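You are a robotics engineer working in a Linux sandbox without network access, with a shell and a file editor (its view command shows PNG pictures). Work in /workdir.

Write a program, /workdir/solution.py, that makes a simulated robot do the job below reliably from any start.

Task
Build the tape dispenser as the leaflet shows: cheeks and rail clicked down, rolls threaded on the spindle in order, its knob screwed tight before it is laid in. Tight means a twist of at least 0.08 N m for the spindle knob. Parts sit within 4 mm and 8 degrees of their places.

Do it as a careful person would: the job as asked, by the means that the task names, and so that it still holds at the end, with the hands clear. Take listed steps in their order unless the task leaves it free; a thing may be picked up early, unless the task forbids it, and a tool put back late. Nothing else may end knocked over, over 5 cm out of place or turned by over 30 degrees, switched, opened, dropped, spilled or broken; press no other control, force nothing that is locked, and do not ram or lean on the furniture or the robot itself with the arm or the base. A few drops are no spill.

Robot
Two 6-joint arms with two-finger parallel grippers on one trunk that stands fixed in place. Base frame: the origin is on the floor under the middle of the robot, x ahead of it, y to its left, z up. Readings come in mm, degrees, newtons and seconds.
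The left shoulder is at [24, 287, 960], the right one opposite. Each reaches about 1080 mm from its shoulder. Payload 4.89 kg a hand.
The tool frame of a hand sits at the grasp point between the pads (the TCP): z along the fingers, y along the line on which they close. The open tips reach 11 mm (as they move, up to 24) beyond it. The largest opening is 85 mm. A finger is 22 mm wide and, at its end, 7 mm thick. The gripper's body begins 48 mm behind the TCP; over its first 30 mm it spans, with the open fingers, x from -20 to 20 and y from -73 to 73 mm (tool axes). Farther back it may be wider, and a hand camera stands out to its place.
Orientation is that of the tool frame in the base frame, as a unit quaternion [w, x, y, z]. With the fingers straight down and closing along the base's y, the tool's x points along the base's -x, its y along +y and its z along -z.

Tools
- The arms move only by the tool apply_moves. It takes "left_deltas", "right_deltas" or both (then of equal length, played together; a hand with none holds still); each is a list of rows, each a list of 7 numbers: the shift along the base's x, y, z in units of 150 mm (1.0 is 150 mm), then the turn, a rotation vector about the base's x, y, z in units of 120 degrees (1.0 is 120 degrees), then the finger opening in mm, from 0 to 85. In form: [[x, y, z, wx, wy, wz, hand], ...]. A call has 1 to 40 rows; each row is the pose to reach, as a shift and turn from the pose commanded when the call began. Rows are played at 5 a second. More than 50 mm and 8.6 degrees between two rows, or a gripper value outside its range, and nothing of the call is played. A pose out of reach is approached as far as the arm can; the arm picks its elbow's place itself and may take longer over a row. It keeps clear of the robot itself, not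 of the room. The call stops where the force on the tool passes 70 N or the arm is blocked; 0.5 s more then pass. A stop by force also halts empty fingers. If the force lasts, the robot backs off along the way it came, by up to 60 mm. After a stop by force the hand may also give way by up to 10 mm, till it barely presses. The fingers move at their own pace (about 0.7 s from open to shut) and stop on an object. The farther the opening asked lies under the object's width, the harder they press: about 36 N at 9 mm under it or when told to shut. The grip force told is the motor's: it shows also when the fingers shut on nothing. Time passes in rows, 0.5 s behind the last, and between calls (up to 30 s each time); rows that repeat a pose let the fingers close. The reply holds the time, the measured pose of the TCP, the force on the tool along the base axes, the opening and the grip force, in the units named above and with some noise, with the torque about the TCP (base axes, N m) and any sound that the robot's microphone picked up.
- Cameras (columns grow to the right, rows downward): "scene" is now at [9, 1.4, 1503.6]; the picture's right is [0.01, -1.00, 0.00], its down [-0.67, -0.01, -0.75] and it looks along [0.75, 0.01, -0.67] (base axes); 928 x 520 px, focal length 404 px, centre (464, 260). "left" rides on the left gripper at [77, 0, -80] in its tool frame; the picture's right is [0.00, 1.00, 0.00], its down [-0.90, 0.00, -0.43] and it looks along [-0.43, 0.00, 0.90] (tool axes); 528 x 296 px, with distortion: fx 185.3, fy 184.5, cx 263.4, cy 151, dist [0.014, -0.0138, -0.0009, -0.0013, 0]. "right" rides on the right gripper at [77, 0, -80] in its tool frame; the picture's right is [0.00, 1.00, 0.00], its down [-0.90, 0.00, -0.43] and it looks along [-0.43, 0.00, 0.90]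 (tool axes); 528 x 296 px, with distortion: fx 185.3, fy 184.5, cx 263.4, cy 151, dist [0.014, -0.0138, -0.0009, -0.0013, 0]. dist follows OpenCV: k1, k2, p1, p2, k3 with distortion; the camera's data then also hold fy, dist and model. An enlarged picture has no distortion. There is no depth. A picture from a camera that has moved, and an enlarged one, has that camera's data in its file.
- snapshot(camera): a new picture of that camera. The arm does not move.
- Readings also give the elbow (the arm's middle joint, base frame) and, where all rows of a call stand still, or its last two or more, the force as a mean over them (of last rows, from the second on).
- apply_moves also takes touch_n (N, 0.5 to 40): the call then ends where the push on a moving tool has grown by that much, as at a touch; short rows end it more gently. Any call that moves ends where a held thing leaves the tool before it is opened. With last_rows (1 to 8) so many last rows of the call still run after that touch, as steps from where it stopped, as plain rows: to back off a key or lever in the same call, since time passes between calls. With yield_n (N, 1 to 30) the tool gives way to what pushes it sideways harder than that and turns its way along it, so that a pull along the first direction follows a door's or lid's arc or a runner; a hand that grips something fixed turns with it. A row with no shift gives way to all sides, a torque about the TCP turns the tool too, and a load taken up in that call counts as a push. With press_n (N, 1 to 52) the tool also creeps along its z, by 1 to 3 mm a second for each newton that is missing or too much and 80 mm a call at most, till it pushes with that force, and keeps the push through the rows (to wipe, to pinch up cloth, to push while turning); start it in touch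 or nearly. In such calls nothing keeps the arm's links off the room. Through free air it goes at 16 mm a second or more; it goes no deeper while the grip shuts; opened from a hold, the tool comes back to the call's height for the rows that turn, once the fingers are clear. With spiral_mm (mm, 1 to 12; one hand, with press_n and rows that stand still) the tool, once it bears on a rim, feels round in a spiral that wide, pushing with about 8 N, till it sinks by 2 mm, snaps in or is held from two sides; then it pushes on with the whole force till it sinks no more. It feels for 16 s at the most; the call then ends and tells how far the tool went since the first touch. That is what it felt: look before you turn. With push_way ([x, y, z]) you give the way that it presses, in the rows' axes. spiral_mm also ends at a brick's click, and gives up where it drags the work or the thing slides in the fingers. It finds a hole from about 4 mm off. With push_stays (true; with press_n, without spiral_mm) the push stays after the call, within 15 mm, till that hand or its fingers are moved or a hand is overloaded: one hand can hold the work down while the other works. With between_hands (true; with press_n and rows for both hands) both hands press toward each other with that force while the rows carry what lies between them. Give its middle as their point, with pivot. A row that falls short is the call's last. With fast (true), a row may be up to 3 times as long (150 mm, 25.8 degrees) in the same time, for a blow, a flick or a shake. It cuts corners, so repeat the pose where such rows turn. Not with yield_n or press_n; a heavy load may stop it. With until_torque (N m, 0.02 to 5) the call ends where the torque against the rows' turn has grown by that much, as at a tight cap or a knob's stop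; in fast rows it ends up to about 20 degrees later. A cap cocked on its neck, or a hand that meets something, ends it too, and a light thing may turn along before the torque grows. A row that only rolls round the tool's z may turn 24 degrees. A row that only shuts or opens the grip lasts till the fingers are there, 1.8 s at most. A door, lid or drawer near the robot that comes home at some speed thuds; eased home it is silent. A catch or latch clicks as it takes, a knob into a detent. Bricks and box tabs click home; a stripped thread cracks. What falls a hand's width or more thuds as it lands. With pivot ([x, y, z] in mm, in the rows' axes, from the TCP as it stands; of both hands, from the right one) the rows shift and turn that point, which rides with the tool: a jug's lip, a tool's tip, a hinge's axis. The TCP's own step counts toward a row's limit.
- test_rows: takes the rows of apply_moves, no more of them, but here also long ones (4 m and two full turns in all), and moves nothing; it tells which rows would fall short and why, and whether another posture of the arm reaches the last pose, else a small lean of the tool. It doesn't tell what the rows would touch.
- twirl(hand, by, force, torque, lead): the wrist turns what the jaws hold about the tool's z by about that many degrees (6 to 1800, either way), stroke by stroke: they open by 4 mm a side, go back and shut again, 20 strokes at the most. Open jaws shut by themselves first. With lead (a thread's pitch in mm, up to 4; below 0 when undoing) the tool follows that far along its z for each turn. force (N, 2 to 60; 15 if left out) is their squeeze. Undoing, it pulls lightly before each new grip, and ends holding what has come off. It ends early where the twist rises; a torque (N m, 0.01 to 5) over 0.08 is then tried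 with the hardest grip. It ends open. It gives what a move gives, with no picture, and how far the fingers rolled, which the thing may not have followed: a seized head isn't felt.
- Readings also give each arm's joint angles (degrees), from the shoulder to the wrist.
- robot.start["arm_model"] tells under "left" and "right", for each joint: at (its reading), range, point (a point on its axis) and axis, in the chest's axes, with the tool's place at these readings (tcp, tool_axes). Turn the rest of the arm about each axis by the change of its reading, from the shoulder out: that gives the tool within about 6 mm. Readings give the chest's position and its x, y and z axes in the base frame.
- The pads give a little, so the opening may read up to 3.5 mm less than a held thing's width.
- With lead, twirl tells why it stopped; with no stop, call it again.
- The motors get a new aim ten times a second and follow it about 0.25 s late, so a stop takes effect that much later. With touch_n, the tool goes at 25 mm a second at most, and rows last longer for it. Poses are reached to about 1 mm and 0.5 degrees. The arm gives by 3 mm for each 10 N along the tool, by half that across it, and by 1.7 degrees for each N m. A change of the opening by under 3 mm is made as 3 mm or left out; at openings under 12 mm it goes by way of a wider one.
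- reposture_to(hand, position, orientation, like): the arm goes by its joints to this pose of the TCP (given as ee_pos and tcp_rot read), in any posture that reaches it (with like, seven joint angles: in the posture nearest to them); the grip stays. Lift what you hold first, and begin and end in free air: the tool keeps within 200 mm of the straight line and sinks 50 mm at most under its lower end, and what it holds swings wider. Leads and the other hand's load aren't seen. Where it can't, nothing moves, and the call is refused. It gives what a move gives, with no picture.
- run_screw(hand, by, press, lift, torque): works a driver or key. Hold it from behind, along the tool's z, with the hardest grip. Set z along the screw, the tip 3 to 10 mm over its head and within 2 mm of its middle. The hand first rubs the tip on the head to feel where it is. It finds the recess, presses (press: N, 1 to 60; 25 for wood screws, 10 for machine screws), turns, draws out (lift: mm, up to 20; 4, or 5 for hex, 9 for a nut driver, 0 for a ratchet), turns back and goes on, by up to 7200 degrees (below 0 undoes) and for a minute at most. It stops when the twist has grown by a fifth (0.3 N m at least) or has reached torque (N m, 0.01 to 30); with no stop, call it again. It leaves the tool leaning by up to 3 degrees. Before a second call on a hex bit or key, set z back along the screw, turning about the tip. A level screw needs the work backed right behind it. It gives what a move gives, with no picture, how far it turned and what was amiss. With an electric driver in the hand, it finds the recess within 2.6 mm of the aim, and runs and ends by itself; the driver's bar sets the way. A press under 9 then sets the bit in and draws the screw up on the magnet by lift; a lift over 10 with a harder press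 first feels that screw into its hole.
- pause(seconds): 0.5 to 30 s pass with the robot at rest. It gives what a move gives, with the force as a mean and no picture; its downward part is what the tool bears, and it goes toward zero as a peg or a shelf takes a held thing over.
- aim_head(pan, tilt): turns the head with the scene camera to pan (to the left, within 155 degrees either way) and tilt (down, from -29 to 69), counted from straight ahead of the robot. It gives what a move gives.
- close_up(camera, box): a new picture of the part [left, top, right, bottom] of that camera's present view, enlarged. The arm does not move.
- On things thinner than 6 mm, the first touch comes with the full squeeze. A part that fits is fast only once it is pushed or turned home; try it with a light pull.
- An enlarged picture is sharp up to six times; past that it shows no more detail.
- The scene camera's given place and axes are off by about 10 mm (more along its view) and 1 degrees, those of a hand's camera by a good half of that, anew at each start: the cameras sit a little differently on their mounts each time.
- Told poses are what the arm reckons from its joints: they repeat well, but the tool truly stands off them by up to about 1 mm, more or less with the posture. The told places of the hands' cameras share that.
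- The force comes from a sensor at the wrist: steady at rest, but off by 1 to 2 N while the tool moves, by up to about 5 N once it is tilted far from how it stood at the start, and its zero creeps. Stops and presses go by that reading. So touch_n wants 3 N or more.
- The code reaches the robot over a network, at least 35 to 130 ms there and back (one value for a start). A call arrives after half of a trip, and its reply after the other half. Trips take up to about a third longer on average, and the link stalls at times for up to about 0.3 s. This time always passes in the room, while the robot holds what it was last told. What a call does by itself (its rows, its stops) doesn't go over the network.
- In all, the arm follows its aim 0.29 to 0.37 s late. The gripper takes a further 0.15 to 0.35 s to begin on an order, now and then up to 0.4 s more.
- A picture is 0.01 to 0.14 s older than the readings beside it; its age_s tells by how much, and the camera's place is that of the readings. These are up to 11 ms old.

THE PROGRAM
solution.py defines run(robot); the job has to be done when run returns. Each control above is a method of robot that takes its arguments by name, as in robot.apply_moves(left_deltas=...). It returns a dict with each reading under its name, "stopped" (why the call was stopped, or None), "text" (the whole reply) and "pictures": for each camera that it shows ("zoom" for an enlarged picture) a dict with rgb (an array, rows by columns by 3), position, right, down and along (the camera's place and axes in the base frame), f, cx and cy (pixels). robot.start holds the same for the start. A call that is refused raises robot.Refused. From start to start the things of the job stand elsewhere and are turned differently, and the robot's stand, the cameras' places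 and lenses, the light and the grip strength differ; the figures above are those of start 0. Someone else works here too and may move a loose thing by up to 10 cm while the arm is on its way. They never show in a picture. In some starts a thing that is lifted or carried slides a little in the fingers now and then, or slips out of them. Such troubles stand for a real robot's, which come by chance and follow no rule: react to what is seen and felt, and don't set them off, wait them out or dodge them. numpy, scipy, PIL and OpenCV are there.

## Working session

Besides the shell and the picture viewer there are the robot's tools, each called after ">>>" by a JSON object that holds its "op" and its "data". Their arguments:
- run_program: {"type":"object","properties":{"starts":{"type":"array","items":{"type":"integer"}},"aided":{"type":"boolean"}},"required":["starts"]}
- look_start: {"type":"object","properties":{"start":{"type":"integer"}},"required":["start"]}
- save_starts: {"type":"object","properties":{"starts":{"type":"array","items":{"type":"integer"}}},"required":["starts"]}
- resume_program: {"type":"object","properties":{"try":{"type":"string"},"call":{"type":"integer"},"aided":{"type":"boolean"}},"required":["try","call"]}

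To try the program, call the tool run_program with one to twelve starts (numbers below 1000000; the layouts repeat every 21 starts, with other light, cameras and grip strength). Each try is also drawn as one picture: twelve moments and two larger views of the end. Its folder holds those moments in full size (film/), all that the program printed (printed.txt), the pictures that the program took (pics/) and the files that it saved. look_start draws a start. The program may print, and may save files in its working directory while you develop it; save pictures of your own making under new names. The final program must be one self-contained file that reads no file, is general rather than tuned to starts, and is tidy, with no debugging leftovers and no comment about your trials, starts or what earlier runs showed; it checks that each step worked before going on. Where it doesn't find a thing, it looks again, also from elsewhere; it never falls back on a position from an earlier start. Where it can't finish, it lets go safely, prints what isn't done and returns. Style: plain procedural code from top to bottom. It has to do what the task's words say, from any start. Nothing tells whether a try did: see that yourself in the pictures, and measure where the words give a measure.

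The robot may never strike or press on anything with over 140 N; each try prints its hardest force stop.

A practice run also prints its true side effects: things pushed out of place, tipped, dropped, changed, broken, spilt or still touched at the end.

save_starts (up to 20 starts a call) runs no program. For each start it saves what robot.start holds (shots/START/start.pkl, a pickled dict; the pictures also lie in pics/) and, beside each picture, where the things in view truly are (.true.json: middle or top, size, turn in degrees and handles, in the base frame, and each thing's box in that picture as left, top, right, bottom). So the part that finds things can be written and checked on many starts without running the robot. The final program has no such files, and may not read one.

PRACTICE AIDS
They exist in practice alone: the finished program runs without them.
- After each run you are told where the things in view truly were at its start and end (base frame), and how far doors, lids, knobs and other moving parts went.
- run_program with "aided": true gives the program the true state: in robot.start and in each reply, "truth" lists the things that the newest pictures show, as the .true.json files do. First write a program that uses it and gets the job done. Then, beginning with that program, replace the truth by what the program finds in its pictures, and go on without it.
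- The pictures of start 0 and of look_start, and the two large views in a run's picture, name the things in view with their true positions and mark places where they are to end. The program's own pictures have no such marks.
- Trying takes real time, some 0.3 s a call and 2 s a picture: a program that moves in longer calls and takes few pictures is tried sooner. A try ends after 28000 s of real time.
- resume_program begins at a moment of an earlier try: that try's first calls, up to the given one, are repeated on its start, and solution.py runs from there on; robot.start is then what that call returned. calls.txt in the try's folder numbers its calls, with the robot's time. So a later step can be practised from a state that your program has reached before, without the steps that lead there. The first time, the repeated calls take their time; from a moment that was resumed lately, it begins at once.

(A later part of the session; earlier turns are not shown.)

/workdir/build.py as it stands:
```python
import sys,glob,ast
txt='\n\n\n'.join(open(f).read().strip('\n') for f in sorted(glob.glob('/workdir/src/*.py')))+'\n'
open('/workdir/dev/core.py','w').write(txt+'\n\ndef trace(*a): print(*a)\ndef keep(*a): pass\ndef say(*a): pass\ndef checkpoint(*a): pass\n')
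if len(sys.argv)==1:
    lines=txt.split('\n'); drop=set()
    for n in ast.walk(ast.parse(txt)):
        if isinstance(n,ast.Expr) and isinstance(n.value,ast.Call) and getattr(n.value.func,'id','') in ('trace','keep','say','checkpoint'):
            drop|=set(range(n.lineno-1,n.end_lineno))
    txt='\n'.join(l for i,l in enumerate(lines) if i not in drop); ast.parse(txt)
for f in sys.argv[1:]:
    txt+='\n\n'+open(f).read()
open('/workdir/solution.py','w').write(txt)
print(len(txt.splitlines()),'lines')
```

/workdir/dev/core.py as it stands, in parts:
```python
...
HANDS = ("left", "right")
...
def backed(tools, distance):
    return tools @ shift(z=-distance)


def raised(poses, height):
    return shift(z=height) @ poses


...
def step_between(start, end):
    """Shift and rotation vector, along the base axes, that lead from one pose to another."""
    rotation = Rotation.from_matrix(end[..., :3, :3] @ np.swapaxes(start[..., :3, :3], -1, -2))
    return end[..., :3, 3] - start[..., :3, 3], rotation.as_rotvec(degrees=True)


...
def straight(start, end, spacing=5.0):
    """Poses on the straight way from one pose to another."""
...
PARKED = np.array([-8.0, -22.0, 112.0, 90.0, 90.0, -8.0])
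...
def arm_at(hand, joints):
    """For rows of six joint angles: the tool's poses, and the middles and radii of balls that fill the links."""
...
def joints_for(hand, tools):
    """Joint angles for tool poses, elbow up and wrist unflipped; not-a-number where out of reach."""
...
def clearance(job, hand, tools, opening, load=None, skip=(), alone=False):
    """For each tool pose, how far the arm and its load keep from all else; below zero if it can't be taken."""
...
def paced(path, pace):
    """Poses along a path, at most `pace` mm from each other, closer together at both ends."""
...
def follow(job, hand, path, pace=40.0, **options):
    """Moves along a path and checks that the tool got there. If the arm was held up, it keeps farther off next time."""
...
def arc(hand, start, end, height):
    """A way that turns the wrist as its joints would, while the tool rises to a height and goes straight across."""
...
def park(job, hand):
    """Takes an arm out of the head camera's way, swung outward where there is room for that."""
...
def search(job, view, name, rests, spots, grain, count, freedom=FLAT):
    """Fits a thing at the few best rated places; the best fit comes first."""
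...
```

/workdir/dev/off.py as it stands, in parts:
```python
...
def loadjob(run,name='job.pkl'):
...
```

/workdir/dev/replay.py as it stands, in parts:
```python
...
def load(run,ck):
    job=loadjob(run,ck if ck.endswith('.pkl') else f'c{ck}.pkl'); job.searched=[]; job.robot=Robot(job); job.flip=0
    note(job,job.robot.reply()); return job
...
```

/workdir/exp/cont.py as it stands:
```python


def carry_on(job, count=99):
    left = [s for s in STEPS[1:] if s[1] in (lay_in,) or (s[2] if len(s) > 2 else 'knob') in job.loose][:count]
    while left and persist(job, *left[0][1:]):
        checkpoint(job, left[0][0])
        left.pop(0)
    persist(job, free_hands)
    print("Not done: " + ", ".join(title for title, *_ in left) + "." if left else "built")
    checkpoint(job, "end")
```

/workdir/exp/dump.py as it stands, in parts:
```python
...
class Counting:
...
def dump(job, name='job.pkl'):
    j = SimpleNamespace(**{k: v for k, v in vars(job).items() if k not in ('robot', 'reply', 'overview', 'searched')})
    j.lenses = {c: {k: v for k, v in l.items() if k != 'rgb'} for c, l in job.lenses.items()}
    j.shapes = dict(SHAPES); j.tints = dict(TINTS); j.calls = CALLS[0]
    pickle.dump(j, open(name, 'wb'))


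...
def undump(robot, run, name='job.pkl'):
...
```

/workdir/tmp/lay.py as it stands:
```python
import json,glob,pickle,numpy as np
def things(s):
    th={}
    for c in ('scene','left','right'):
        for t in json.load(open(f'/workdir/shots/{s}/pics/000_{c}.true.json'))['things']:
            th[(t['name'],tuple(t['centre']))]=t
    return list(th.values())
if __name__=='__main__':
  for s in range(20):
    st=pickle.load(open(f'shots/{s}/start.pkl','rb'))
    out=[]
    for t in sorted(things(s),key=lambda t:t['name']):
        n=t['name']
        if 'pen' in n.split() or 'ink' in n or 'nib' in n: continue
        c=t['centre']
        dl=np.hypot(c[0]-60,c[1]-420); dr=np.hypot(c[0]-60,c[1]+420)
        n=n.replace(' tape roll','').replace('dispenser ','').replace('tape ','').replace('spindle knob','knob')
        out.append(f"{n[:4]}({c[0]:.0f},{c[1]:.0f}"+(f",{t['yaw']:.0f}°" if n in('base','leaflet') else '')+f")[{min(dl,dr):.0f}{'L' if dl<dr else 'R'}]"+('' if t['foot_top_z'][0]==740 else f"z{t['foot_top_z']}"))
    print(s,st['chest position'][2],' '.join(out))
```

```bash
cd /workdir && grep -v " again " runs/064_start756/trace.txt | cut -c1-180 | head -40; cat > tmp/s10.py <<'EOF'
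import sys; sys.path.insert(0,'/workdir/dev')
from off import *
for f in ('s33.pkl','s35.pkl','s37.pkl','s39.pkl'):
    job=loadjob('064_start756',f); T=job.tool['left']
    print(f,np.round(T[:3,3]),np.round(T[:3,2],2),np.round(joints_for('left',T)),job.girth, {k:np.round(v,2).tolist() for k,v in job.extra.items() if not isinstance(v,str) and np.size(v)<20})
    print('  right',np.round(job.tool['right'][:3,3]),clearance(job,'left',T,85))
EOF
python tmp/s10.py; sed -n '26,40p' runs/064_start756/calls.txt | tr '\n' ';'
```

```text
6 base 0.45/0.32
6 spindle 0.40/0.29
6 cheek one 0.57/0.52
6 cheek two 0.57/0.51
6 rail 0.71/0.66
6 knob 0.51/0.40
6 roll pink 0.29/0.22
6 roll orange 0.58/0.46
6 roll yellow 0.38/0.28
6 roll green 0.59/0.49
6 roll teal 0.45/0.36
6 roll purple 0.58/0.49
26 48
26 53
27 ===== find the parts robot time 103.7 cpu 84
30 gone roll pink
33 Setback the left arm fell short by 15 mm and 4 degrees < take_stock retrieve hunt identify go_and_look travel follow
35 Setback the left arm fell short by 36 mm and 0 degrees < free_hands withdraw follow
37 Setback the left arm fell short by 50 mm and 0 degrees < free_hands withdraw follow
39 Setback the left arm fell short by 50 mm and 0 degrees < free_hands withdraw follow
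41 Setback the left arm fell short by 50 mm and 0 degrees < free_hands withdraw follow
43 Setback the left arm fell short by 50 mm and 0 degrees < free_hands withdraw follow
45 Setback the left arm fell short by 50 mm and 0 degrees < free_hands withdraw follow
47 Setback the left arm fell short by 50 mm and 0 degrees < free_hands withdraw follow
49 Setback the left arm fell short by 50 mm and 0 degrees < free_hands withdraw follow
51 Setback the left arm fell short by 50 mm and 0 degrees < free_hands withdraw follow
51 ===== end robot time 179.3 cpu 93
s33.pkl [772. 238. 895.] [ 0.42  0.73 -0.55] [[ 19.  46.  85. 146. 146.  68.]] 8.0 {}
  right [ 408. -333. 1112.] [50.85453027]
s35.pkl [766. 227. 902.] [ 0.42  0.73 -0.55] [[ 20.  45.  85. 144. 146.  70.]] 16.0 {}
  right [ 408. -333. 1112.] [64.57061154]
s37.pkl [766. 227. 902.] [ 0.42  0.73 -0.55] [[ 20.  45.  85. 144. 146.  70.]] 24.0 {}
  right [ 408. -333. 1112.] [64.42990797]
s39.pkl [766. 227. 902.] [ 0.42  0.73 -0.55] [[ 20.  45.  85. 144. 146.  70.]] 32.0 {}
  right [ 408. -333. 1112.] [64.42990797]
26 103.7 s apply_moves;27 133.7 s snapshot;28 134.9 s close_up;29 134.9 s close_up;30 135.0 s close_up;31 143.3 s apply_moves;32 143.3 s close_up;33 150.0 s apply_moves;34 152.0 s pause;35 153.6 s apply_moves;36 155.6 s pause;37 156.8 s apply_moves;38 158.8 s pause;39 160.1 s apply_moves;40 162.2 s pause;
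```

View /workdir/runs/064_start756/film.png

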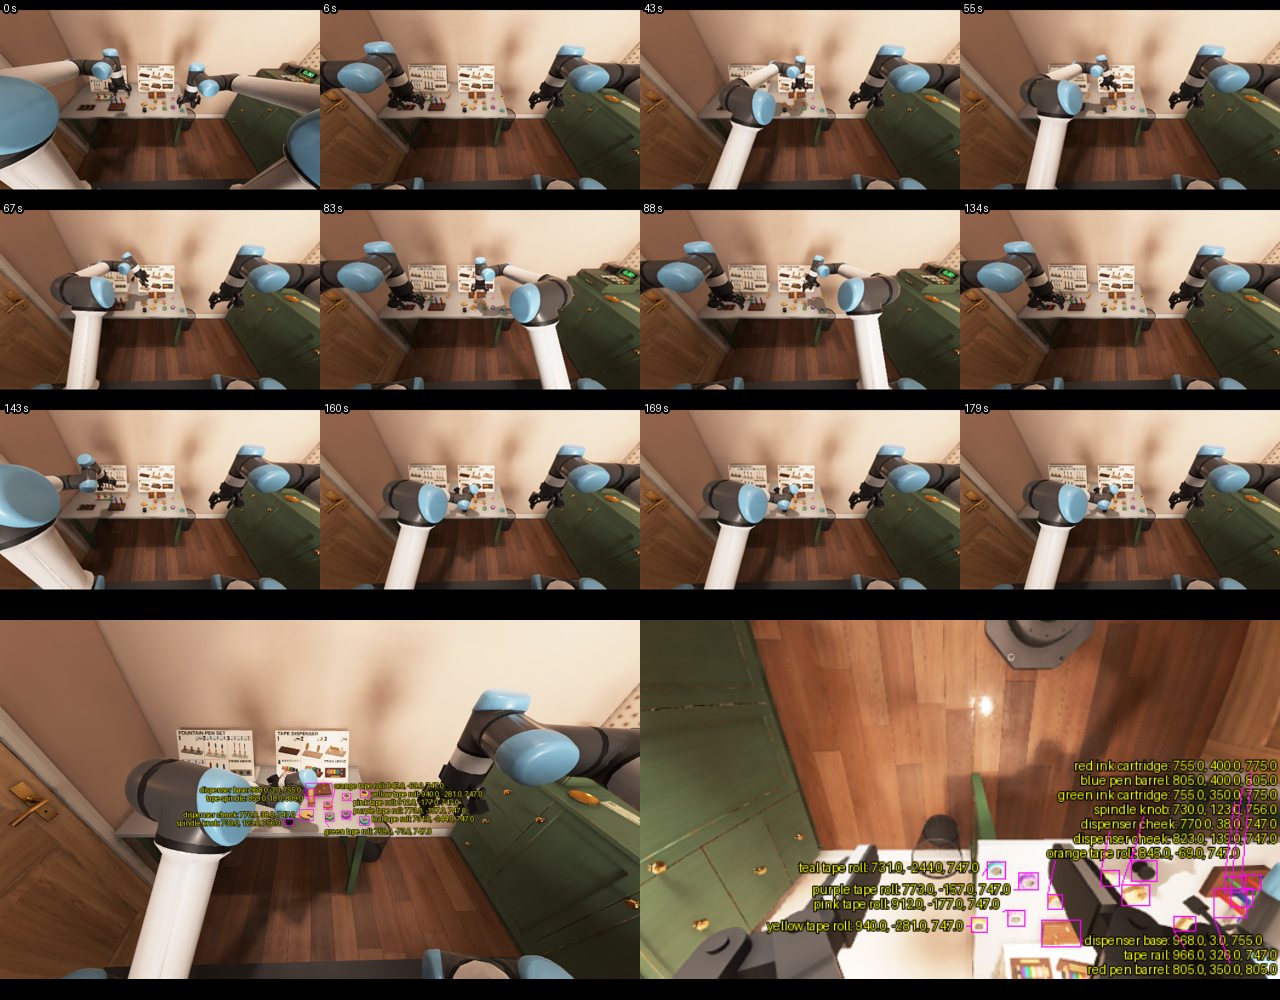

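```bash
cd /workdir && cat > exp/e.py <<'EOF'
def run(robot):
    job = undump(Counting(robot), '064_start756', 's35.pkl')
    print(robot.start['text'][-900:])
    T = job.tool['left']
    print(np.round(joints_for('left', T)))
    def test(path):
        moves, spins = step_between(T, np.reshape(path, (-1, 4, 4)))
        rows = np.column_stack([moves / 150, spins / 120, np.full(len(moves), 85.0)])
        r = robot.test_rows(left_deltas=rows.tolist())
        print({k: v for k, v in r.items() if k not in ('pictures',)})
    test(straight(T, backed(T, 50), 12)[1:])
    test(straight(T, raised(T, 50), 12)[1:])
    test(paced(arc('left', T, arm_at('left', PARKED)[0][0], None), 45))
EOF
python build.py exp/dump.py exp/cont.py exp/e.py
```

```text
2538 lines
```

>>> {"op": "resume_program", "data": {"try": "064_start756", "call": 35}}

```text
start 756: the program ran to its end; ended at 154 s after 3 calls; force stops 0; side effects: none; picture: runs/065_start756/film.png
truly, at the start (base frame, mm): dispenser base middle [968.0, 3.0, 755.0], turned -85.0 degrees; tape spindle middle [859.0, 18.0, 809.0], turned -135.0 degrees; pink tape roll middle [912.0, -177.0, 747.0], turned 11.0 degrees; orange tape roll middle [845.0, -69.0, 747.0], turned -108.0 degrees; yellow tape roll middle [940.0, -281.0, 747.0], turned 46.0 degrees; green tape roll middle [759.0, -73.0, 747.0], turned 88.0 degrees; teal tape roll middle [731.0, -244.0, 747.0], turned 18.0 degrees; purple tape roll middle [773.0, -157.0, 747.0], turned -5.0 degrees; dispenser cheek middle [823.0, 139.0, 747.0], turned 111.0 degrees; dispenser cheek middle [770.0, 38.0, 747.0], turned -143.0 degrees; tape rail middle [966.0, 326.0, 747.0], turned 169.0 degrees; spindle knob middle [730.0, 123.0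, 756.0], turned -52.0 degrees; red pen barrel middle [805.0, 350.0, 805.0], turned 180.0 degrees; green ink cartridge middle [755.0, 350.0, 775.0], turned 180.0 degrees; blue pen barrel middle [805.0, 400.0, 805.0], turned 180.0 degrees; red ink cartridge middle [755.0, 400.0, 775.0], turned 180.0 degrees
truly, at the end (base frame, mm): dispenser base middle [968.0, 3.0, 755.0], turned -85.0 degrees; tape spindle middle [859.0, 18.0, 809.0], turned -135.0 degrees; pink tape roll middle [912.0, -177.0, 747.0], turned 11.0 degrees; orange tape roll middle [845.0, -69.0, 747.0], turned -108.0 degrees; yellow tape roll middle [940.0, -281.0, 747.0], turned 46.0 degrees; green tape roll middle [759.0, -73.0, 747.0], turned 88.0 degrees; teal tape roll middle [731.0, -244.0, 747.0], turned 18.0 degrees; purple tape roll middle [773.0, -157.0, 747.0], turned -5.0 degrees; dispenser cheek middle [823.0, 139.0, 747.0], turned 111.0 degrees; dispenser cheek middle [770.0, 38.0, 747.0], turned -143.0 degrees; tape rail middle [966.0, 326.0, 747.0], turned 169.0 degrees; spindle knob middle [730.0, 123.0, 756.0], turned -52.0 degrees; red pen barrel middle [805.0, 350.0, 805.0], turned 180.0 degrees; green ink cartridge middle [755.0, 350.0, 775.0], turned 180.0 degrees; blue pen barrel middle [805.0, 400.0, 805.0], turned 180.0 degrees; red ink cartridge middle [755.0, 400.0, 775.0], turned 180.0 degrees
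2.3]
left_tcp_rot: [0.405, -0.419, 0.773, 0.251]
left_contact_force: [1.4, -2.5, -2.0]
left_ft_torque: [0.32, 0.01, 0.24]
left_finger_gap: 85.2
left_finger_force: 0.0
left_joint angles: [20.5, 44.7, 0.0, 85.3, 144.0, 145.8, 69.9]
left_elbow: [338.0, 308.9, 1262.0]
left hand out of reach, approached as far as the arm can: row 4 (row 4: the arm would meet the robot's body; short by 3.0 mm and 0.0 degrees)
right_ee_pos: [407.7, -333.2, 1112.2]
right_tcp_rot: [0.001, -0.003, 1.0, 0.0]
right_contact_force: [1.0, -0.1, 0.1]
right_ft_torque: [-0.01, 0.15, 0.01]
right_finger_gap: 85.2
right_finger_force: 0.1
right_joint angles: [-7.9, -22.1, 0.0, 112.0, 90.0, 90.0, -8.3]
right_elbow: [-97.1, -390.8, 1354.0]
left joints allow a turn about the tool's z of: [10.0, -100.0]
chest position: [-0.0, -0.0, 960.0]
chest axes: [[1.0, 0.0, 0.0], [0.0, 1.0, 0.0], [0.0, 0.0, 1.0]]
head pan, tilt: [-1.2, 40.5]
[[ 20.  45.  85. 144. 146.  70.]]
{'stopped': None, 'text': "left hand would fall short: row 1, 2, 3, 4, 5 (row 1: the arm would meet the robot's body; short by 10.0 mm and 0.0 degrees; another posture of the arm reaches the last pose)", 'left hand would fall short': "row 1, 2, 3, 4, 5 (row 1: the arm would meet the robot's body; short by 10.0 mm and 0.0 degrees; another posture of the arm reaches the last pose)"}
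{'stopped': None, 'text': "left hand would fall short: row 1, 2, 3, 4, 5 (row 1: the arm would meet the robot's body; short by 9.0 mm and 0.0 degrees; no clear posture reaches the last pose from here; it does with the tool turned by [-5.0, -7.0, -13.0] degrees about the base axes)", 'left hand would fall short': "row 1, 2, 3, 4, 5 (row 1: the arm would meet the robot's body; short by 9.0 mm and 0.0 degrees; no clear posture reaches the last pose from here; it does with the tool turned by [-5.0, -7.0, -13.0] degrees about the base axes)"}
{'stopped': None, 'text': 'every row is in reach', 'every row is in reach': ''}
```

```bash
cd /workdir && cat > exp/e.py <<'EOF'
import re
def run(robot):
    job = undump(Counting(robot), '064_start756', 's35.pkl')
    park(job, 'left')
    res = []
    for hand in ('left',):
        home = np.array([-10., 15, 80, 90, 90, 0])
        follow(job, hand, arc(hand, job.tool[hand], arm_at(hand, home)[0][0], None), 45)
        T = job.tool[hand]
        for pitch, roll, end in product(range(-60, 271, 20), range(-165, 166, 30), (165, 15)):
            a = home.copy(); a[3], a[5] = pitch, roll
            b = a.copy(); b[4] = end
            J = np.vstack([np.linspace(home, a, 16)[1:], np.linspace(a, b, 26)[1:]])
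            moves, spins = step_between(T, arm_at(hand, J)[0])
            rows = np.column_stack([moves / 150, spins / 120, np.full(len(moves), 85.0)])
            try:
                text = robot.test_rows(**{hand + '_deltas': rows.tolist()})['text']
            except robot.Refused as e:
                text = 'refused ' + str(e)
            res.append((hand, pitch, roll, end, J, text))
    pickle.dump(res, open('self.pkl', 'wb'))
EOF
python build.py exp/dump.py exp/cont.py exp/e.py
```

```text
2546 lines
```

>>> {"op": "resume_program", "data": {"try": "064_start756", "call": 35}}

```text
start 756: the program ran to its end; ended at 181 s after 410 calls; force stops 0; side effects: none; picture: runs/066_start756/film.png
truly, at the start (base frame, mm): dispenser base middle [968.0, 3.0, 755.0], turned -85.0 degrees; tape spindle middle [859.0, 18.0, 809.0], turned -135.0 degrees; pink tape roll middle [912.0, -177.0, 747.0], turned 11.0 degrees; orange tape roll middle [845.0, -69.0, 747.0], turned -108.0 degrees; yellow tape roll middle [940.0, -281.0, 747.0], turned 46.0 degrees; green tape roll middle [759.0, -73.0, 747.0], turned 88.0 degrees; teal tape roll middle [731.0, -244.0, 747.0], turned 18.0 degrees; purple tape roll middle [773.0, -157.0, 747.0], turned -5.0 degrees; dispenser cheek middle [823.0, 139.0, 747.0], turned 111.0 degrees; dispenser cheek middle [770.0, 38.0, 747.0], turned -143.0 degrees; tape rail middle [966.0, 326.0, 747.0], turned 169.0 degrees; spindle knob middle [730.0, 123.0, 756.0], turned -52.0 degrees; red pen barrel middle [805.0, 350.0, 805.0], turned 180.0 degrees; green ink cartridge middle [755.0, 350.0, 775.0], turned 180.0 degrees; blue pen barrel middle [805.0, 400.0, 805.0], turned 180.0 degrees; red ink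 cartridge middle [755.0, 400.0, 775.0], turned 180.0 degrees
truly, at the end (base frame, mm): dispenser base middle [968.0, 3.0, 755.0], turned -85.0 degrees; tape spindle middle [859.0, 18.0, 809.0], turned -135.0 degrees; pink tape roll middle [912.0, -177.0, 747.0], turned 11.0 degrees; orange tape roll middle [845.0, -69.0, 747.0], turned -108.0 degrees; yellow tape roll middle [940.0, -281.0, 747.0], turned 46.0 degrees; green tape roll middle [759.0, -73.0, 747.0], turned 88.0 degrees; teal tape roll middle [731.0, -244.0, 747.0], turned 18.0 degrees; purple tape roll middle [773.0, -157.0, 747.0], turned -5.0 degrees; dispenser cheek middle [823.0, 139.0, 747.0], turned 111.0 degrees; dispenser cheek middle [770.0, 38.0, 747.0], turned -143.0 degrees; tape rail middle [966.0, 326.0, 747.0], turned 169.0 degrees; spindle knob middle [730.0, 123.0, 756.0], turned -52.0 degrees; blue pen barrel middle [805.0, 400.0, 805.0], turned 180.0 degrees; red pen barrel middle [805.0, 350.0, 805.0], turned 180.0 degrees; green pen barrel middle [805.0, 450.0, 805.0], turned 180.0 degrees; red ink cartridge middle [755.0, 400.0, 775.0], turned 180.0 degrees
```

```bash
cd /workdir && cat > tmp/s11.py <<'EOF'
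import pickle,re,numpy as np,glob,collections
res=pickle.load(open(sorted(glob.glob('/workdir/runs/*/self.pkl'))[-1],'rb'))
tab={}; why=collections.Counter()
for hand,p,r,e,J,t in res:
    m=re.search(r'\(row (\d+): ([^;]*)',t)
    if m: k=int(m.group(1))-1; why[m.group(2)]+=1; tab[p,r,e]=(f'{J[k,4]:.0f}' if k>=15 else 'pre')+('' if 'body' in m.group(2) else '*')
    else: tab[p,r,e]='.' if 'every' in t else 'ref'
print(why)
for e in (165,15):
    print('pitch\\roll',' '.join(f'{r:5d}' for r in range(-165,166,30)))
    for p in range(-60,271,20): print(f'{p:10d}',' '.join(f'{tab[p,r,e]:>5}' for r in range(-165,166,30)))
EOF
python tmp/s11.py
```

```text
Counter({"the arm would meet the robot's body": 127, 'joint 3 at its end (1 is at the shoulder)': 43, 'joint 6 at its end (1 is at the shoulder)': 16, "the arm can't take that pose from this posture": 3, 'joint 3, 4 at its end (1 is at the shoulder)': 2, 'joint 3, 6 at its end (1 is at the shoulder)': 1})
pitch\roll  -165  -135  -105   -75   -45   -15    15    45    75   105   135   165
       -60   96*  105*  114*   117   111   114   120   126   129   117   114   114
       -40    99   111   117   108    99    99    99   111   117   108    99    99
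       -20    96    99   108   114   108   102    96    99   108   114   108    99
         0  108*   111   111   120   138     .     .   111   111   120   135     .
        20  114*   144   141   150     .     .     .   144   141   150     .     .
        40  123*   153   153   162     .     .     .   153   153   162     .     .
        60  144*   153   153   165     .     .     .   153   153   165     .     .
        80     .   150   153   162     .     .     .   150   153   162     .     .
       100     .   150   150   162     .     .     .   150   150   162     .     .
       120     .   147   150   159     .     .     .   147   150   159     .  144*
       140     .   147   150   159     .     .     .   147   147   159     .  123*
       160     .   147   150   159     .     .     .   147   150   159  153*  111*
       180     .   150   150   159     .     .     .   150   150   159  135*  105*
       200     .   153   153   162     .     .     .   153   153  147*  123*  102*
       220   159   153   153   165     .     .   159   153  153*  132*  114*   99*
       240   150   150   153   165     .   159   150   150  129*  114*  105*   96*
       260   141   144   150   159   159   147   141  114*  105*   99*   96*   93*
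pitch\roll  -165  -135  -105   -75   -45   -15    15    45    75   105   135   165
       -60     .     .     .     .     .     .     .   24*   51*   66*   75*    84
       -40     .     .     .     .     .     .     .     .   27*   48*   66*    81
       -20     .     .     .     .     .     .     .     .     .   33*   57*   78*
         0     .     .     .     .     .     .     .     .     .   15*   45*   75*
        20     .     .     .     .     .     .     .     .     .     .   27*   69*
        40     .     .     .     .     .     .     .     .     .     .     .   57*
        60     .     .     .     .     .     .     .     .     .     .     .   36*
        80     .     .     .     .     .     .     .     .     .     .     .     .
       100     .     .     .     .     .     .     .     .     .     .     .     .
       120   36*     .     .     .     .     .     .     .     .     .     .     .
       140   57*     .     .     .     .     .     .     .     .     .     .     .
       160   66*   27*     .     .     .     .     .     .     .     .     .     .
       180   72*   42*     .     .     .     .     .     .     .     .     .     .
       200    78   57*   33*     .     .     .     .     .     .     .     .     .
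       220    81   66*   48*   27*     .     .     .     .     .     .     .     .
       240   84*    75   66*   51*   21*     .     .     .     .     .     .     .
       260   87*    84    81   75*   66*   21*     .     .     .     .     .     .
```

```bash
cd /workdir && cat > exp/e.py <<'EOF'
import re
def run(robot):
    job = undump(Counting(robot), '064_start756', 's35.pkl')
    park(job, 'left')
    for hand in HANDS:
        home = np.array([-10., 15, 80, 120, 90, 60])
        follow(job, hand, arc(hand, job.tool[hand], arm_at(hand, home)[0][0], None), 45)
        T = job.tool[hand]
        print(hand, '    ', *[f'{r:4d}' for r in range(-10, 131, 10)])
        for pitch in (10, 30, 60, 100, 140, 180, 220, 250):
            line = []
            for roll in range(-10, 131, 10):
                a = home.copy(); a[3], a[4], a[5] = pitch, 90, roll
                b, c = a.copy(), a.copy(); b[4], c[4] = 122, 162
                J = np.vstack([np.linspace(home, a, 13)[1:], np.linspace(a, b, 9)[1:], np.linspace(b, c, 21)[1:]])
                moves, spins = step_between(T, arm_at(hand, J)[0])
                rows = np.column_stack([moves / 150, spins / 120, np.full(len(moves), 85.0)])
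                text = robot.test_rows(**{hand + '_deltas': rows.tolist()})['text']
                m = re.search(r'\(row (\d+): ([^;]*)', text)
                line.append(f"{J[int(m.group(1)) - 1, 4]:3.0f}{' ' if 'body' in m.group(2) else '*'}" if m else '  . ')
            print(f'{pitch:9d}', *line)
        park(job, hand)
EOF
python build.py exp/dump.py exp/cont.py exp/e.py
```

```text
2547 lines
```

>>> {"op": "resume_program", "data": {"try": "064_start756", "call": 35}}

```text
start 756: the program ran to its end; ended at 185 s after 245 calls; force stops 0; side effects: none; picture: runs/067_start756/film.png
truly, at the start (base frame, mm): dispenser base middle [968.0, 3.0, 755.0], turned -85.0 degrees; tape spindle middle [859.0, 18.0, 809.0], turned -135.0 degrees; pink tape roll middle [912.0, -177.0, 747.0], turned 11.0 degrees; orange tape roll middle [845.0, -69.0, 747.0], turned -108.0 degrees; yellow tape roll middle [940.0, -281.0, 747.0], turned 46.0 degrees; green tape roll middle [759.0, -73.0, 747.0], turned 88.0 degrees; teal tape roll middle [731.0, -244.0, 747.0], turned 18.0 degrees; purple tape roll middle [773.0, -157.0, 747.0], turned -5.0 degrees; dispenser cheek middle [823.0, 139.0, 747.0], turned 111.0 degrees; dispenser cheek middle [770.0, 38.0, 747.0], turned -143.0 degrees; tape rail middle [966.0, 326.0, 747.0], turned 169.0 degrees; spindle knob middle [730.0, 123.0, 756.0], turned -52.0 degrees; red pen barrel middle [805.0, 350.0, 805.0], turned 180.0 degrees; green ink cartridge middle [755.0, 350.0, 775.0], turned 180.0 degrees; blue pen barrel middle [805.0, 400.0, 805.0], turned 180.0 degrees; red ink cartridge middle [755.0, 400.0, 775.0], turned 180.0 degrees
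truly, at the end (base frame, mm): dispenser base middle [968.0, 3.0, 755.0], turned -85.0 degrees; tape spindle middle [859.0, 18.0, 809.0], turned -135.0 degrees; pink tape roll middle [912.0, -177.0, 747.0], turned 11.0 degrees; orange tape roll middle [845.0, -69.0, 747.0], turned -108.0 degrees; yellow tape roll middle [940.0, -281.0, 747.0], turned 46.0 degrees; green tape roll middle [759.0, -73.0, 747.0], turned 88.0 degrees; teal tape roll middle [731.0, -244.0, 747.0], turned 18.0 degrees; purple tape roll middle [773.0, -157.0, 747.0], turned -5.0 degrees; dispenser cheek middle [823.0, 139.0, 747.0], turned 111.0 degrees; dispenser cheek middle [770.0, 38.0, 747.0], turned -143.0 degrees; tape rail middle [966.0, 326.0, 747.0], turned 169.0 degrees; spindle knob middle [730.0, 123.0, 756.0], turned -52.0 degrees
left       -10    0   10   20   30   40   50   60   70   80   90  100  110  120  130
       10   .    .    .    .    .  134  132  132  132  132  136  140  144  150  156 
       30   .    .    .    .  160  154  150  148  150  148  150  154  158    .    . 
       60   .    .    .    .  154  152  152  152  152  154  156  160    .    .    . 
      100   .    .    .    .  152  148  148  148  148  150  154  158  162    .    . 
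      140   .    .    .    .  152  148  148  148  148  148  152  156  160    .    . 
      180   .    .    .    .    .  150  148  150  148  150  152  156  162    .    . 
      220   .  162  160  156  154  154  154  154  154  154  156  160    .    .    . 
      250 150  148  146  146  146  146  146  148  150  152  156  160    .    .  158*
right       -10    0   10   20   30   40   50   60   70   80   90  100  110  120  130
       10   .    .    .    .    .  134  132  132  132  134  136  140  146  150  156 
       30   .    .    .    .  160  154  150  148  150  148  150  154  160    .    . 
       60   .    .    .    .  154  152  152  152  152  154  158  162    .    .    . 
      100   .    .    .    .  150  148  148  148  150  152  154  158  162    .    . 
      140   .    .    .    .  152  148  148  148  148  150  152  156  160    .    . 
      180   .    .    .    .    .  150  150  150  150  150  154  158  162    .    . 
      220   .    .  160  158  156  154  154  154  154  154  156  160    .    .    . 
      250 150  148  146  146  146  146  148  148  150  154  156  160    .    .  158*
```

```bash
cd /workdir && wc -l src/* && cat src/30_arm.py
```

```text
   106 src/10_head.py
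   160 src/20_shapes.py
   138 src/30_arm.py
   122 src/40_motion.py
   218 src/50_vision.py
   224 src/55_search.py
   445 src/60_look.py
   312 src/70_grasp.py
   183 src/75_arrange.py
   433 src/80_steps.py
    79 src/90_run.py
  2420 total
# ---------------------------------------------------------------- the arms and what they could hit

SHOULDER = np.array([60.0, 420.0, 960.0])
MIRROR = {"left": np.eye(4), "right": np.diag([1.0, -1.0, 1.0, 1.0])}
JOINT_LOW = np.array([-165, -90, 14, -60, 22, -170])
JOINT_HIGH = np.array([165, 107, 158, 267, 158, 170])
PARKED = np.array([-8.0, -22.0, 112.0, 90.0, 90.0, -8.0])
HAND_CAMERA = shift(77, 0, -80) @ turn(Y, -25.5) @ turn(Z, 90)
WORKING_WIDTH = 760.0
UPWARD = 0.25
CLUTTER_CORNER = np.array([-400.0, -700.0, 0.0])
CLUTTER_CELL = 8.0


def arm_at(hand, joints):
    """For rows of six joint angles: the tool's poses, and the middles and radii of balls that fill the links."""
    pan, lift, bend, pitch, yaw, roll = np.radians(np.atleast_2d(joints)).T[..., None]
    out = np.cos(pan) * X - np.sin(pan) * Y
    side = np.sin(pan) * X + np.cos(pan) * Y
    shoulder = SHOULDER - 138 * side
    elbow = shoulder + 425 * (np.sin(lift) * out + np.cos(lift) * Z)
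    wrist = elbow + 131 * side + 392 * (np.sin(lift + bend) * out + np.cos(lift + bend) * Z)
    link = np.cos(lift + bend - pitch) * out - np.sin(lift + bend - pitch) * Z
    z = np.sin(yaw) * np.cross(side, link) - np.cos(yaw) * side
    x = np.sin(roll) * np.cross(z, link) - np.cos(roll) * link
    bent, flange = wrist - 127 * side, wrist - 127 * side + 100 * link
    tools = np.tile(np.eye(4), (len(z), 1, 1))
    tools[:, :3] = np.stack([x, np.cross(z, x), z, flange + 242 * z], -1)
    limbs = [(shoulder, elbow, 6, 75), (elbow + 131 * side, wrist, 8, 54), (wrist + 22 * side, wrist, 2, 68),
             (wrist - 40 * side, bent, 3, 54), (bent - 22 * link, flange, 3, 54),
             (flange - 22 * z, flange + 40 * z, 2, 54)]
    middles = np.concatenate([np.linspace(start, end, count, axis=1) for start, end, count, _ in limbs], 1)
    radii = np.concatenate([np.full(count, radius) for _, _, count, radius in limbs])
    return MIRROR[hand] @ tools @ MIRROR[hand], middles @ MIRROR[hand][:3, :3], radii


def joints_for(hand, tools):
    """Joint angles for tool poses, elbow up and wrist unflipped; not-a-number where out of reach."""
    tools = MIRROR[hand] @ np.reshape(tools, (-1, 4, 4)) @ MIRROR[hand]
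    x, z = tools[:, :3, 0], tools[:, :3, 2]
    flange = tools[:, :3, 3] - 242 * z - SHOULDER
    with np.errstate(invalid="ignore"):
        pan = -np.arctan2(flange[:, 1], flange[:, 0]) - np.arcsin(134 / np.hypot(flange[:, 0], flange[:, 1]))
        out = np.outer(np.cos(pan), X) - np.outer(np.sin(pan), Y)
        side = np.cross(Z, out)
        link = unit(np.cross(z, side))
        wrist = flange - 100 * link
        ahead, height = (wrist * out).sum(1), wrist[:, 2]
        bend = np.arccos((ahead ** 2 + height ** 2 - 425 ** 2 - 392 ** 2) / (2 * 425 * 392))
        lift = np.arctan2(ahead, height) - np.arctan2(392 * np.sin(bend), 425 + 392 * np.cos(bend))
        pitch = (lift + bend + np.arctan2(link[:, 2], (link * out).sum(1)) + 1.35) % (2 * np.pi) - 1.35
        yaw = np.arccos(-(z * side).sum(1))
        roll = np.arctan2((x * np.cross(z, link)).sum(1), -(x * link).sum(1))
    return np.degrees(np.column_stack([pan, lift, bend, pitch, yaw, roll]))


def joint_room(joints):
    """How far the nearest joint is from its limit; below zero where a pose is out of reach."""
    return np.nan_to_num(np.minimum(joints - JOINT_LOW, JOINT_HIGH - joints).min(-1), nan=-99.0)


def tip_reach(opening):
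    """How far the fingertips stand beyond the tool's grasp point."""
    return np.sqrt(57 ** 2 - (opening / 2 - 5.5) ** 2) - 32.4


@lru_cache(None)
def gripper_balls(opening):
    """Rows of x, y, z and radius in the tool's frame; the first 30 fill the pads."""
    tip, half = tip_reach(opening), opening / 2
    swing = np.radians(46 * (1 - opening / 85) - 7)
    knuckle = (30.6 + 31.7 * np.cos(swing), -83.5 + 31.7 * np.sin(swing))
    chain = [(30.6, -83.5), knuckle, (half + 25.7, tip - 51), (half + 9, tip - 30)]
    outer = np.vstack([np.linspace(start, end, 4)[:3] for start, end in zip(chain, chain[1:])])
    inner = np.linspace((17, -70), (half + 9, tip - 45), 3)
    pads = [(x, half + 3.5, tip - back, 3.5) for x in (-7.5, 0, 7.5) for back in (3.5, 10, 17, 24, 31)]
    rest = [(x, half + 6.8, tip - back, 6.8) for x in (-5, 5) for back in (13, 22, 31)]
    rest += [(x, y, z, 9.5) for x in (-6, 6) for y, z in outer] + [(x, y, z, 9.5) for x in (-11, 11) for y, z in inner]
    rest += [(0, 15, -69, 21)]
    body = [(*point, 21) for point in ring(22, -94, 18)] + [(0, 0, z, 45) for z in (-115, -145, -175)]
    body += [(-42, 0, -92, 19), (-42, 0, -110, 19), (55, 0, -100, 21), (78, 0, -97, 24)]
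    pads, rest = np.array(pads), np.array(rest)
    return np.vstack([pads, pads * [1, -1, 1, 1], rest, rest * [1, -1, 1, 1], body])


def robot_balls(hand, tools, opening, load=None):
    """Middles and radii of balls that fill an arm, its gripper and its load, for each tool pose."""
    balls = gripper_balls(round(opening))
    if load:
        points = place(load.grip, skin(kind_of(load.name), 9.0)[0])
        balls = np.vstack([balls, np.column_stack([points, np.zeros(len(points))])])
    _, links, radii = arm_at(hand, np.nan_to_num(joints_for(hand, tools)))
    middles = np.concatenate([place(np.reshape(tools, (-1, 4, 4)), balls[:, :3]), links], 1)
    return middles, np.concatenate([balls[:, 3], radii])


def robot_now(job, hand):
    middles, radii = robot_balls(hand, job.tool[hand], job.opening[hand], job.load[hand])
    return middles[0], radii


def room_at(job, points, skip=()):
    """Distance from points to the nearest thing on the table, the table itself or the wall."""
    room = np.full(len(points), 200.0)
    spare = {"leaflet": -6 if job.cramped else 6, "wall": 30, "table": job.headroom}
    for name, pose in job.things.items():
        kind = kind_of(name)
        if name in skip:
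            continue
        near = slice(None)
        if kind not in ("table", "wall", "leaflet"):
            near = np.abs(points - pose[:3, 3]).max(1) < 260
        room[near] = np.minimum(room[near], distance_to(kind, pose, points[near]) - spare.get(kind, 0))
    if job.clutter is not None:
        cells = (place(inverse(job.things["table"]), points) - CLUTTER_CORNER) / CLUTTER_CELL
        room = np.minimum(room, ndimage.map_coordinates(job.clutter, cells.T, order=1, cval=200.0))
    return room


def clearance(job, hand, tools, opening, load=None, skip=(), alone=False):
    """For each tool pose, how far the arm and its load keep from all else; below zero if it can't be taken."""
    tools = np.reshape(tools, (-1, 4, 4))
    clear = np.full(len(tools), -99.0)
    reached = np.flatnonzero(joint_room(joints_for(hand, tools)) > 0)
    others, other_radii = robot_now(job, OTHER[hand])
    for batch in np.array_split(reached, len(reached) // 100 + 1) if len(reached) else []:
        middles, radii = robot_balls(hand, tools[batch], opening, load)
        points = middles.reshape(-1, 3)
        room = np.minimum(room_at(job, points, skip), WORKING_WIDTH - np.abs(points[:, 1]))
        trunk = np.hypot(np.maximum(points[:, 0] - 60, 0), np.maximum(np.abs(points[:, 1]) - 60, 0)) - 90
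        room = np.where(trunk < 100, np.minimum(room, trunk), room)
        if not alone:
            near = np.flatnonzero((cdist(points, others[::8]).min(1) < 260))
            room[near] = np.minimum(room[near], (cdist(points[near], others) - other_radii).min(1))
        clear[batch] = (room.reshape(len(batch), -1) - radii - job.girth * (radii > 50)).min(1)
    return clear
```

```bash
cd /workdir && cat src/90_run.py && cat src/40_motion.py
```

```text
# ---------------------------------------------------------------- the whole job

ATTEMPTS = 5


def withdraw(job, hand):
    """Takes a hand out from among the parts, wherever a setback left it. A load that is held back stays there."""
    load = job.load[hand]
    if load and feel_to(job, hand, raised(job.tool[hand], 15), 9):
        job.things[load.name], job.load[hand] = held_pose(job, hand), None
    if job.load[hand] or job.tool[hand][2, 3] > TABLE_HEIGHT + 220:
        return
    if job.reply[hand + "_finger_force"] > 5 and job.opening[hand] > 3:
        open_to(job, hand, job.opening[hand] + FINGER_PLAY)
    ways = [straight(job.tool[hand], end, 10) for end in (backed(job.tool[hand], 50), raised(job.tool[hand], 50))]
    way = max(ways, key=lambda way: np.minimum(clearance(job, hand, way, job.opening[hand]), 10).sum())
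    follow(job, hand, way, 10, touch_n=15)


def free_hands(job):
    """Brings the hands back empty after a setback."""
    note(job, job.robot.pause(seconds=1.5))
    for hand in HANDS:
        if job.load[hand] and is_empty(job, hand):
            job.last_seen[job.load[hand].name], job.load[hand] = job.tool[hand][:3, 3], None
    for hand in sorted(HANDS, key=lambda hand: bool(job.load[hand])):
        withdraw(job, hand)
    for hand in sorted(HANDS, key=lambda hand: bool(job.load[hand])):
        if job.load[hand]:
            set_down(job, hand)
        park(job, hand)


def persist(job, step, *names):
    """Does a step, with a few more tries after setbacks. Tells whether it got done.
    Before the third try its part is looked for anew, lest something else was taken for it."""
    job.setbacks, job.girth, job.cramped = 0, 0.0, False
    for attempt in range(ATTEMPTS):
        try:
            if attempt and step is not survey:
                free_hands(job)
            if attempt == 2:
                job.last_seen.update({name: centre_of(job, name) for name in names if name in job.things})
            if step not in (survey, free_hands):
                take_stock(job)
            step(job, *names)
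            return True
        except Exception as trouble:
            print(f"Setback: {trouble}.")
            checkpoint(job, trouble)
            job.setbacks += 1
    return False


def begin(robot):
    job = SimpleNamespace(robot=robot, tool={}, opening={}, asked=dict.fromkeys(HANDS, 85.0), load=dict.fromkeys(HANDS),
                          things={}, mounts={}, lenses=robot.start["pictures"], clutter=None, loose=list(PARTS),
                          seats={}, last_seen={}, setbacks=0, headroom=0.0, girth=0.0, cramped=False, clicks=0,
                          knob_turns=0.0, home=None, chance=np.random.default_rng(0))
    note(job, robot.start)
    return job


STEPS = [("find the parts", survey),
         *[(f"click {name} down", mount, name) for name in CHEEKS + ["rail"]],
         ("have the base within reach", draw_base),
         *[(f"thread {name} on", thread_roll, name) for name in ROLLS],
         ("screw the knob tight", screw_knob), ("lay the spindle in", lay_in)]


def run(robot):
    job, left = begin(robot), list(STEPS)
    while left and persist(job, *left[0][1:]):
        checkpoint(job, left[0][0])
        left.pop(0)
    if len(left) < len(STEPS) and not persist(job, free_hands):
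        print("The hands could not be brought clear.")
    print("Not done: " + ", ".join(title for title, *_ in left) + "." if left else "The tape dispenser is built.")
    checkpoint(job, "end")
# ---------------------------------------------------------------- moving

def note(job, reply):
    """Keeps a reply's readings, and counts the clicks that are heard."""
    job.reply = reply
    job.clicks += any(sound in str(reply.get("heard")) for sound in ("snap", "click"))
    for hand in HANDS:
        w, x, y, z = reply[hand + "_tcp_rot"]
        job.tool[hand] = shift(*reply[hand + "_ee_pos"])
        job.tool[hand][:3, :3] = Rotation.from_quat([x, y, z, w]).as_matrix()
        job.opening[hand] = float(np.clip(reply[hand + "_finger_gap"], 0, 85))
    return reply


def send(job, hand, tools, **options):
    """Plays tool poses as the rows of one call."""
    moves, spins = step_between(job.tool[hand], np.reshape(tools, (-1, 4, 4)))
    rows = np.column_stack([moves / 150, spins / 120, np.full(len(moves), job.asked[hand])])
    return note(job, job.robot.apply_moves(**{hand + "_deltas": rows.tolist()}, **options))


def paced(path, pace):
    """Poses along a path, at most `pace` mm from each other, closer together at both ends."""
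    distances, angles = apart(path[:-1], path[1:])
    spent = np.append(0, np.cumsum(np.maximum(distances / pace, angles / min(7.5, pace / 3)) + 1e-6))
    slow = min(2.0, spent[-1] / 2)
    times = np.linspace(0, spent[-1] + 2 * slow, int(spent[-1] + 2 * slow) + 2)[1:]
    eased = np.interp(times, [0, slow, 2 * slow, times[-1] - 2 * slow + 1e-9, times[-1] - slow, times[-1]],
                      [0, slow / 4, slow, spent[-1] - slow, spent[-1] - slow / 4, spent[-1]])
    poses = []
    for position in np.interp(eased, spent, np.arange(len(path))):
        index = min(int(position), len(path) - 2)
        move, spin = step_between(path[index], path[index + 1])
        pose = turn(spin, position - index) @ path[index]
        pose[:3, 3] = path[index, :3, 3] + (position - index) * move
        poses.append(pose)
    return np.array(poses)


def follow(job, hand, path, pace=40.0, **options):
    """Moves along a path and checks that the tool got there. If the arm was held up, it keeps farther off next time."""
    poses = paced(path, pace)
    for batch in np.array_split(poses, len(poses) // 39 + 1):
        stopped = send(job, hand, [*batch, batch[-1]], **options)["stopped"]
        if stopped:
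            job.girth += 8 * ("blocked" in stopped)
            raise Setback(f"the {hand} arm was stopped: {stopped}")
    distance, angle = apart(job.tool[hand], path[-1])
    if distance > 6 or angle > 4:
        job.girth += 8
        raise Setback(f"the {hand} arm fell short by {distance:.0f} mm and {angle:.0f} degrees")


def glide(job, hand, goal, pace=15.0):
    follow(job, hand, straight(job.tool[hand], goal), pace)


def set_fingers(job, hand, opening):
    job.asked[hand] = float(np.clip(opening, 0, 85))
    return send(job, hand, [job.tool[hand]] * 2)


def arc(hand, start, end, height):
    """A way that turns the wrist as its joints would, while the tool rises to a height and goes straight across."""
    first, last = joints_for(hand, np.array([start, end]))
    length = np.linalg.norm(end[:3, 3] - start[:3, 3])
    shares = np.linspace(0, 1, int(max(length / 14, np.abs(last - first).max() / 3)) + 2)[:, None]
    across = arm_at(hand, first + shares * (last - first))[0]
    if height is not None:
        across[:, :3, 3] = start[:3, 3] + shares * (end[:3, 3] - start[:3, 3])
        across[:, 2, 3] = np.maximum(across[:, 2, 3], height)
    return np.concatenate([straight(start, across[0], 10), across[1:-1], straight(across[-1], end, 10)])


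def passable(job, hand, path, margin, rise=0.15):
    """Whether a path keeps a margin from everything; near its ends it may keep as little as they do."""
    joints = joints_for(hand, path)
    if joint_room(joints).min() < -3 or np.abs(np.diff(joints, axis=0)).max() > 20:
        return False
    clear = clearance(job, hand, path, job.opening[hand], job.load[hand])
    gone = np.append(0, np.cumsum(apart(path[:-1], path[1:])[0]))
    wanted = np.minimum(clear[0] + rise * gone, clear[-1] + rise * (gone[-1] - gone)) - 1.5
    return bool(np.all(clear >= np.minimum(wanted, margin)))


def find_way(job, hand, goal):
    """A free path for the tool. A load is carried as low as it can be."""
    start, heights = job.tool[hand], [TABLE_HEIGHT + rise for rise in (0, 60, 90, 120, 160, 200, 250, 320)]
    ways = heights + [None] if job.load[hand] else [None] + heights
    direct = [arc(hand, start, goal, height) for height in ways]
    for path in direct:
        if passable(job, hand, path, 14):
            return path
    chance = np.random.default_rng(0)
    halfway = joints_for(hand, np.array([start, goal])).mean(0)
    stops = arm_at(hand, halfway + chance.normal(0, [14, 14, 18, 30, 25, 50], (400, 6)))[0]
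    stops = stops[(stops[:, 2, 2] < UPWARD) & (clearance(job, hand, stops, job.opening[hand], job.load[hand]) > 25)]
    detours = apart(start, stops)[0] + apart(goal, stops)[0]
    for stop in stops[np.argsort(detours)][:80:2]:
        for height in (None, TABLE_HEIGHT + 120):
            path = np.concatenate([arc(hand, start, stop, height), arc(hand, stop, goal, height)])
            if passable(job, hand, path, 10):
                return path
    for path in direct:
        if passable(job, hand, path, 6, 0.03):
            return path
    raise Setback(f"no free way for the {hand} arm")


def travel(job, hand, goal):
    follow(job, hand, find_way(job, hand, goal), 30.0 if job.load[hand] else 45.0)


def park(job, hand):
    """Takes an arm out of the head camera's way, swung outward where there is room for that."""
    goal, wide = arm_at(hand, [PARKED, PARKED + [-28, 8, -6, 2, 0, -28]])[0]
    if clearance(job, hand, wide, 85)[0] > 95:
        goal = wide
    if apart(job.tool[hand], goal)[0] > 10:
        travel(job, hand, goal)
```

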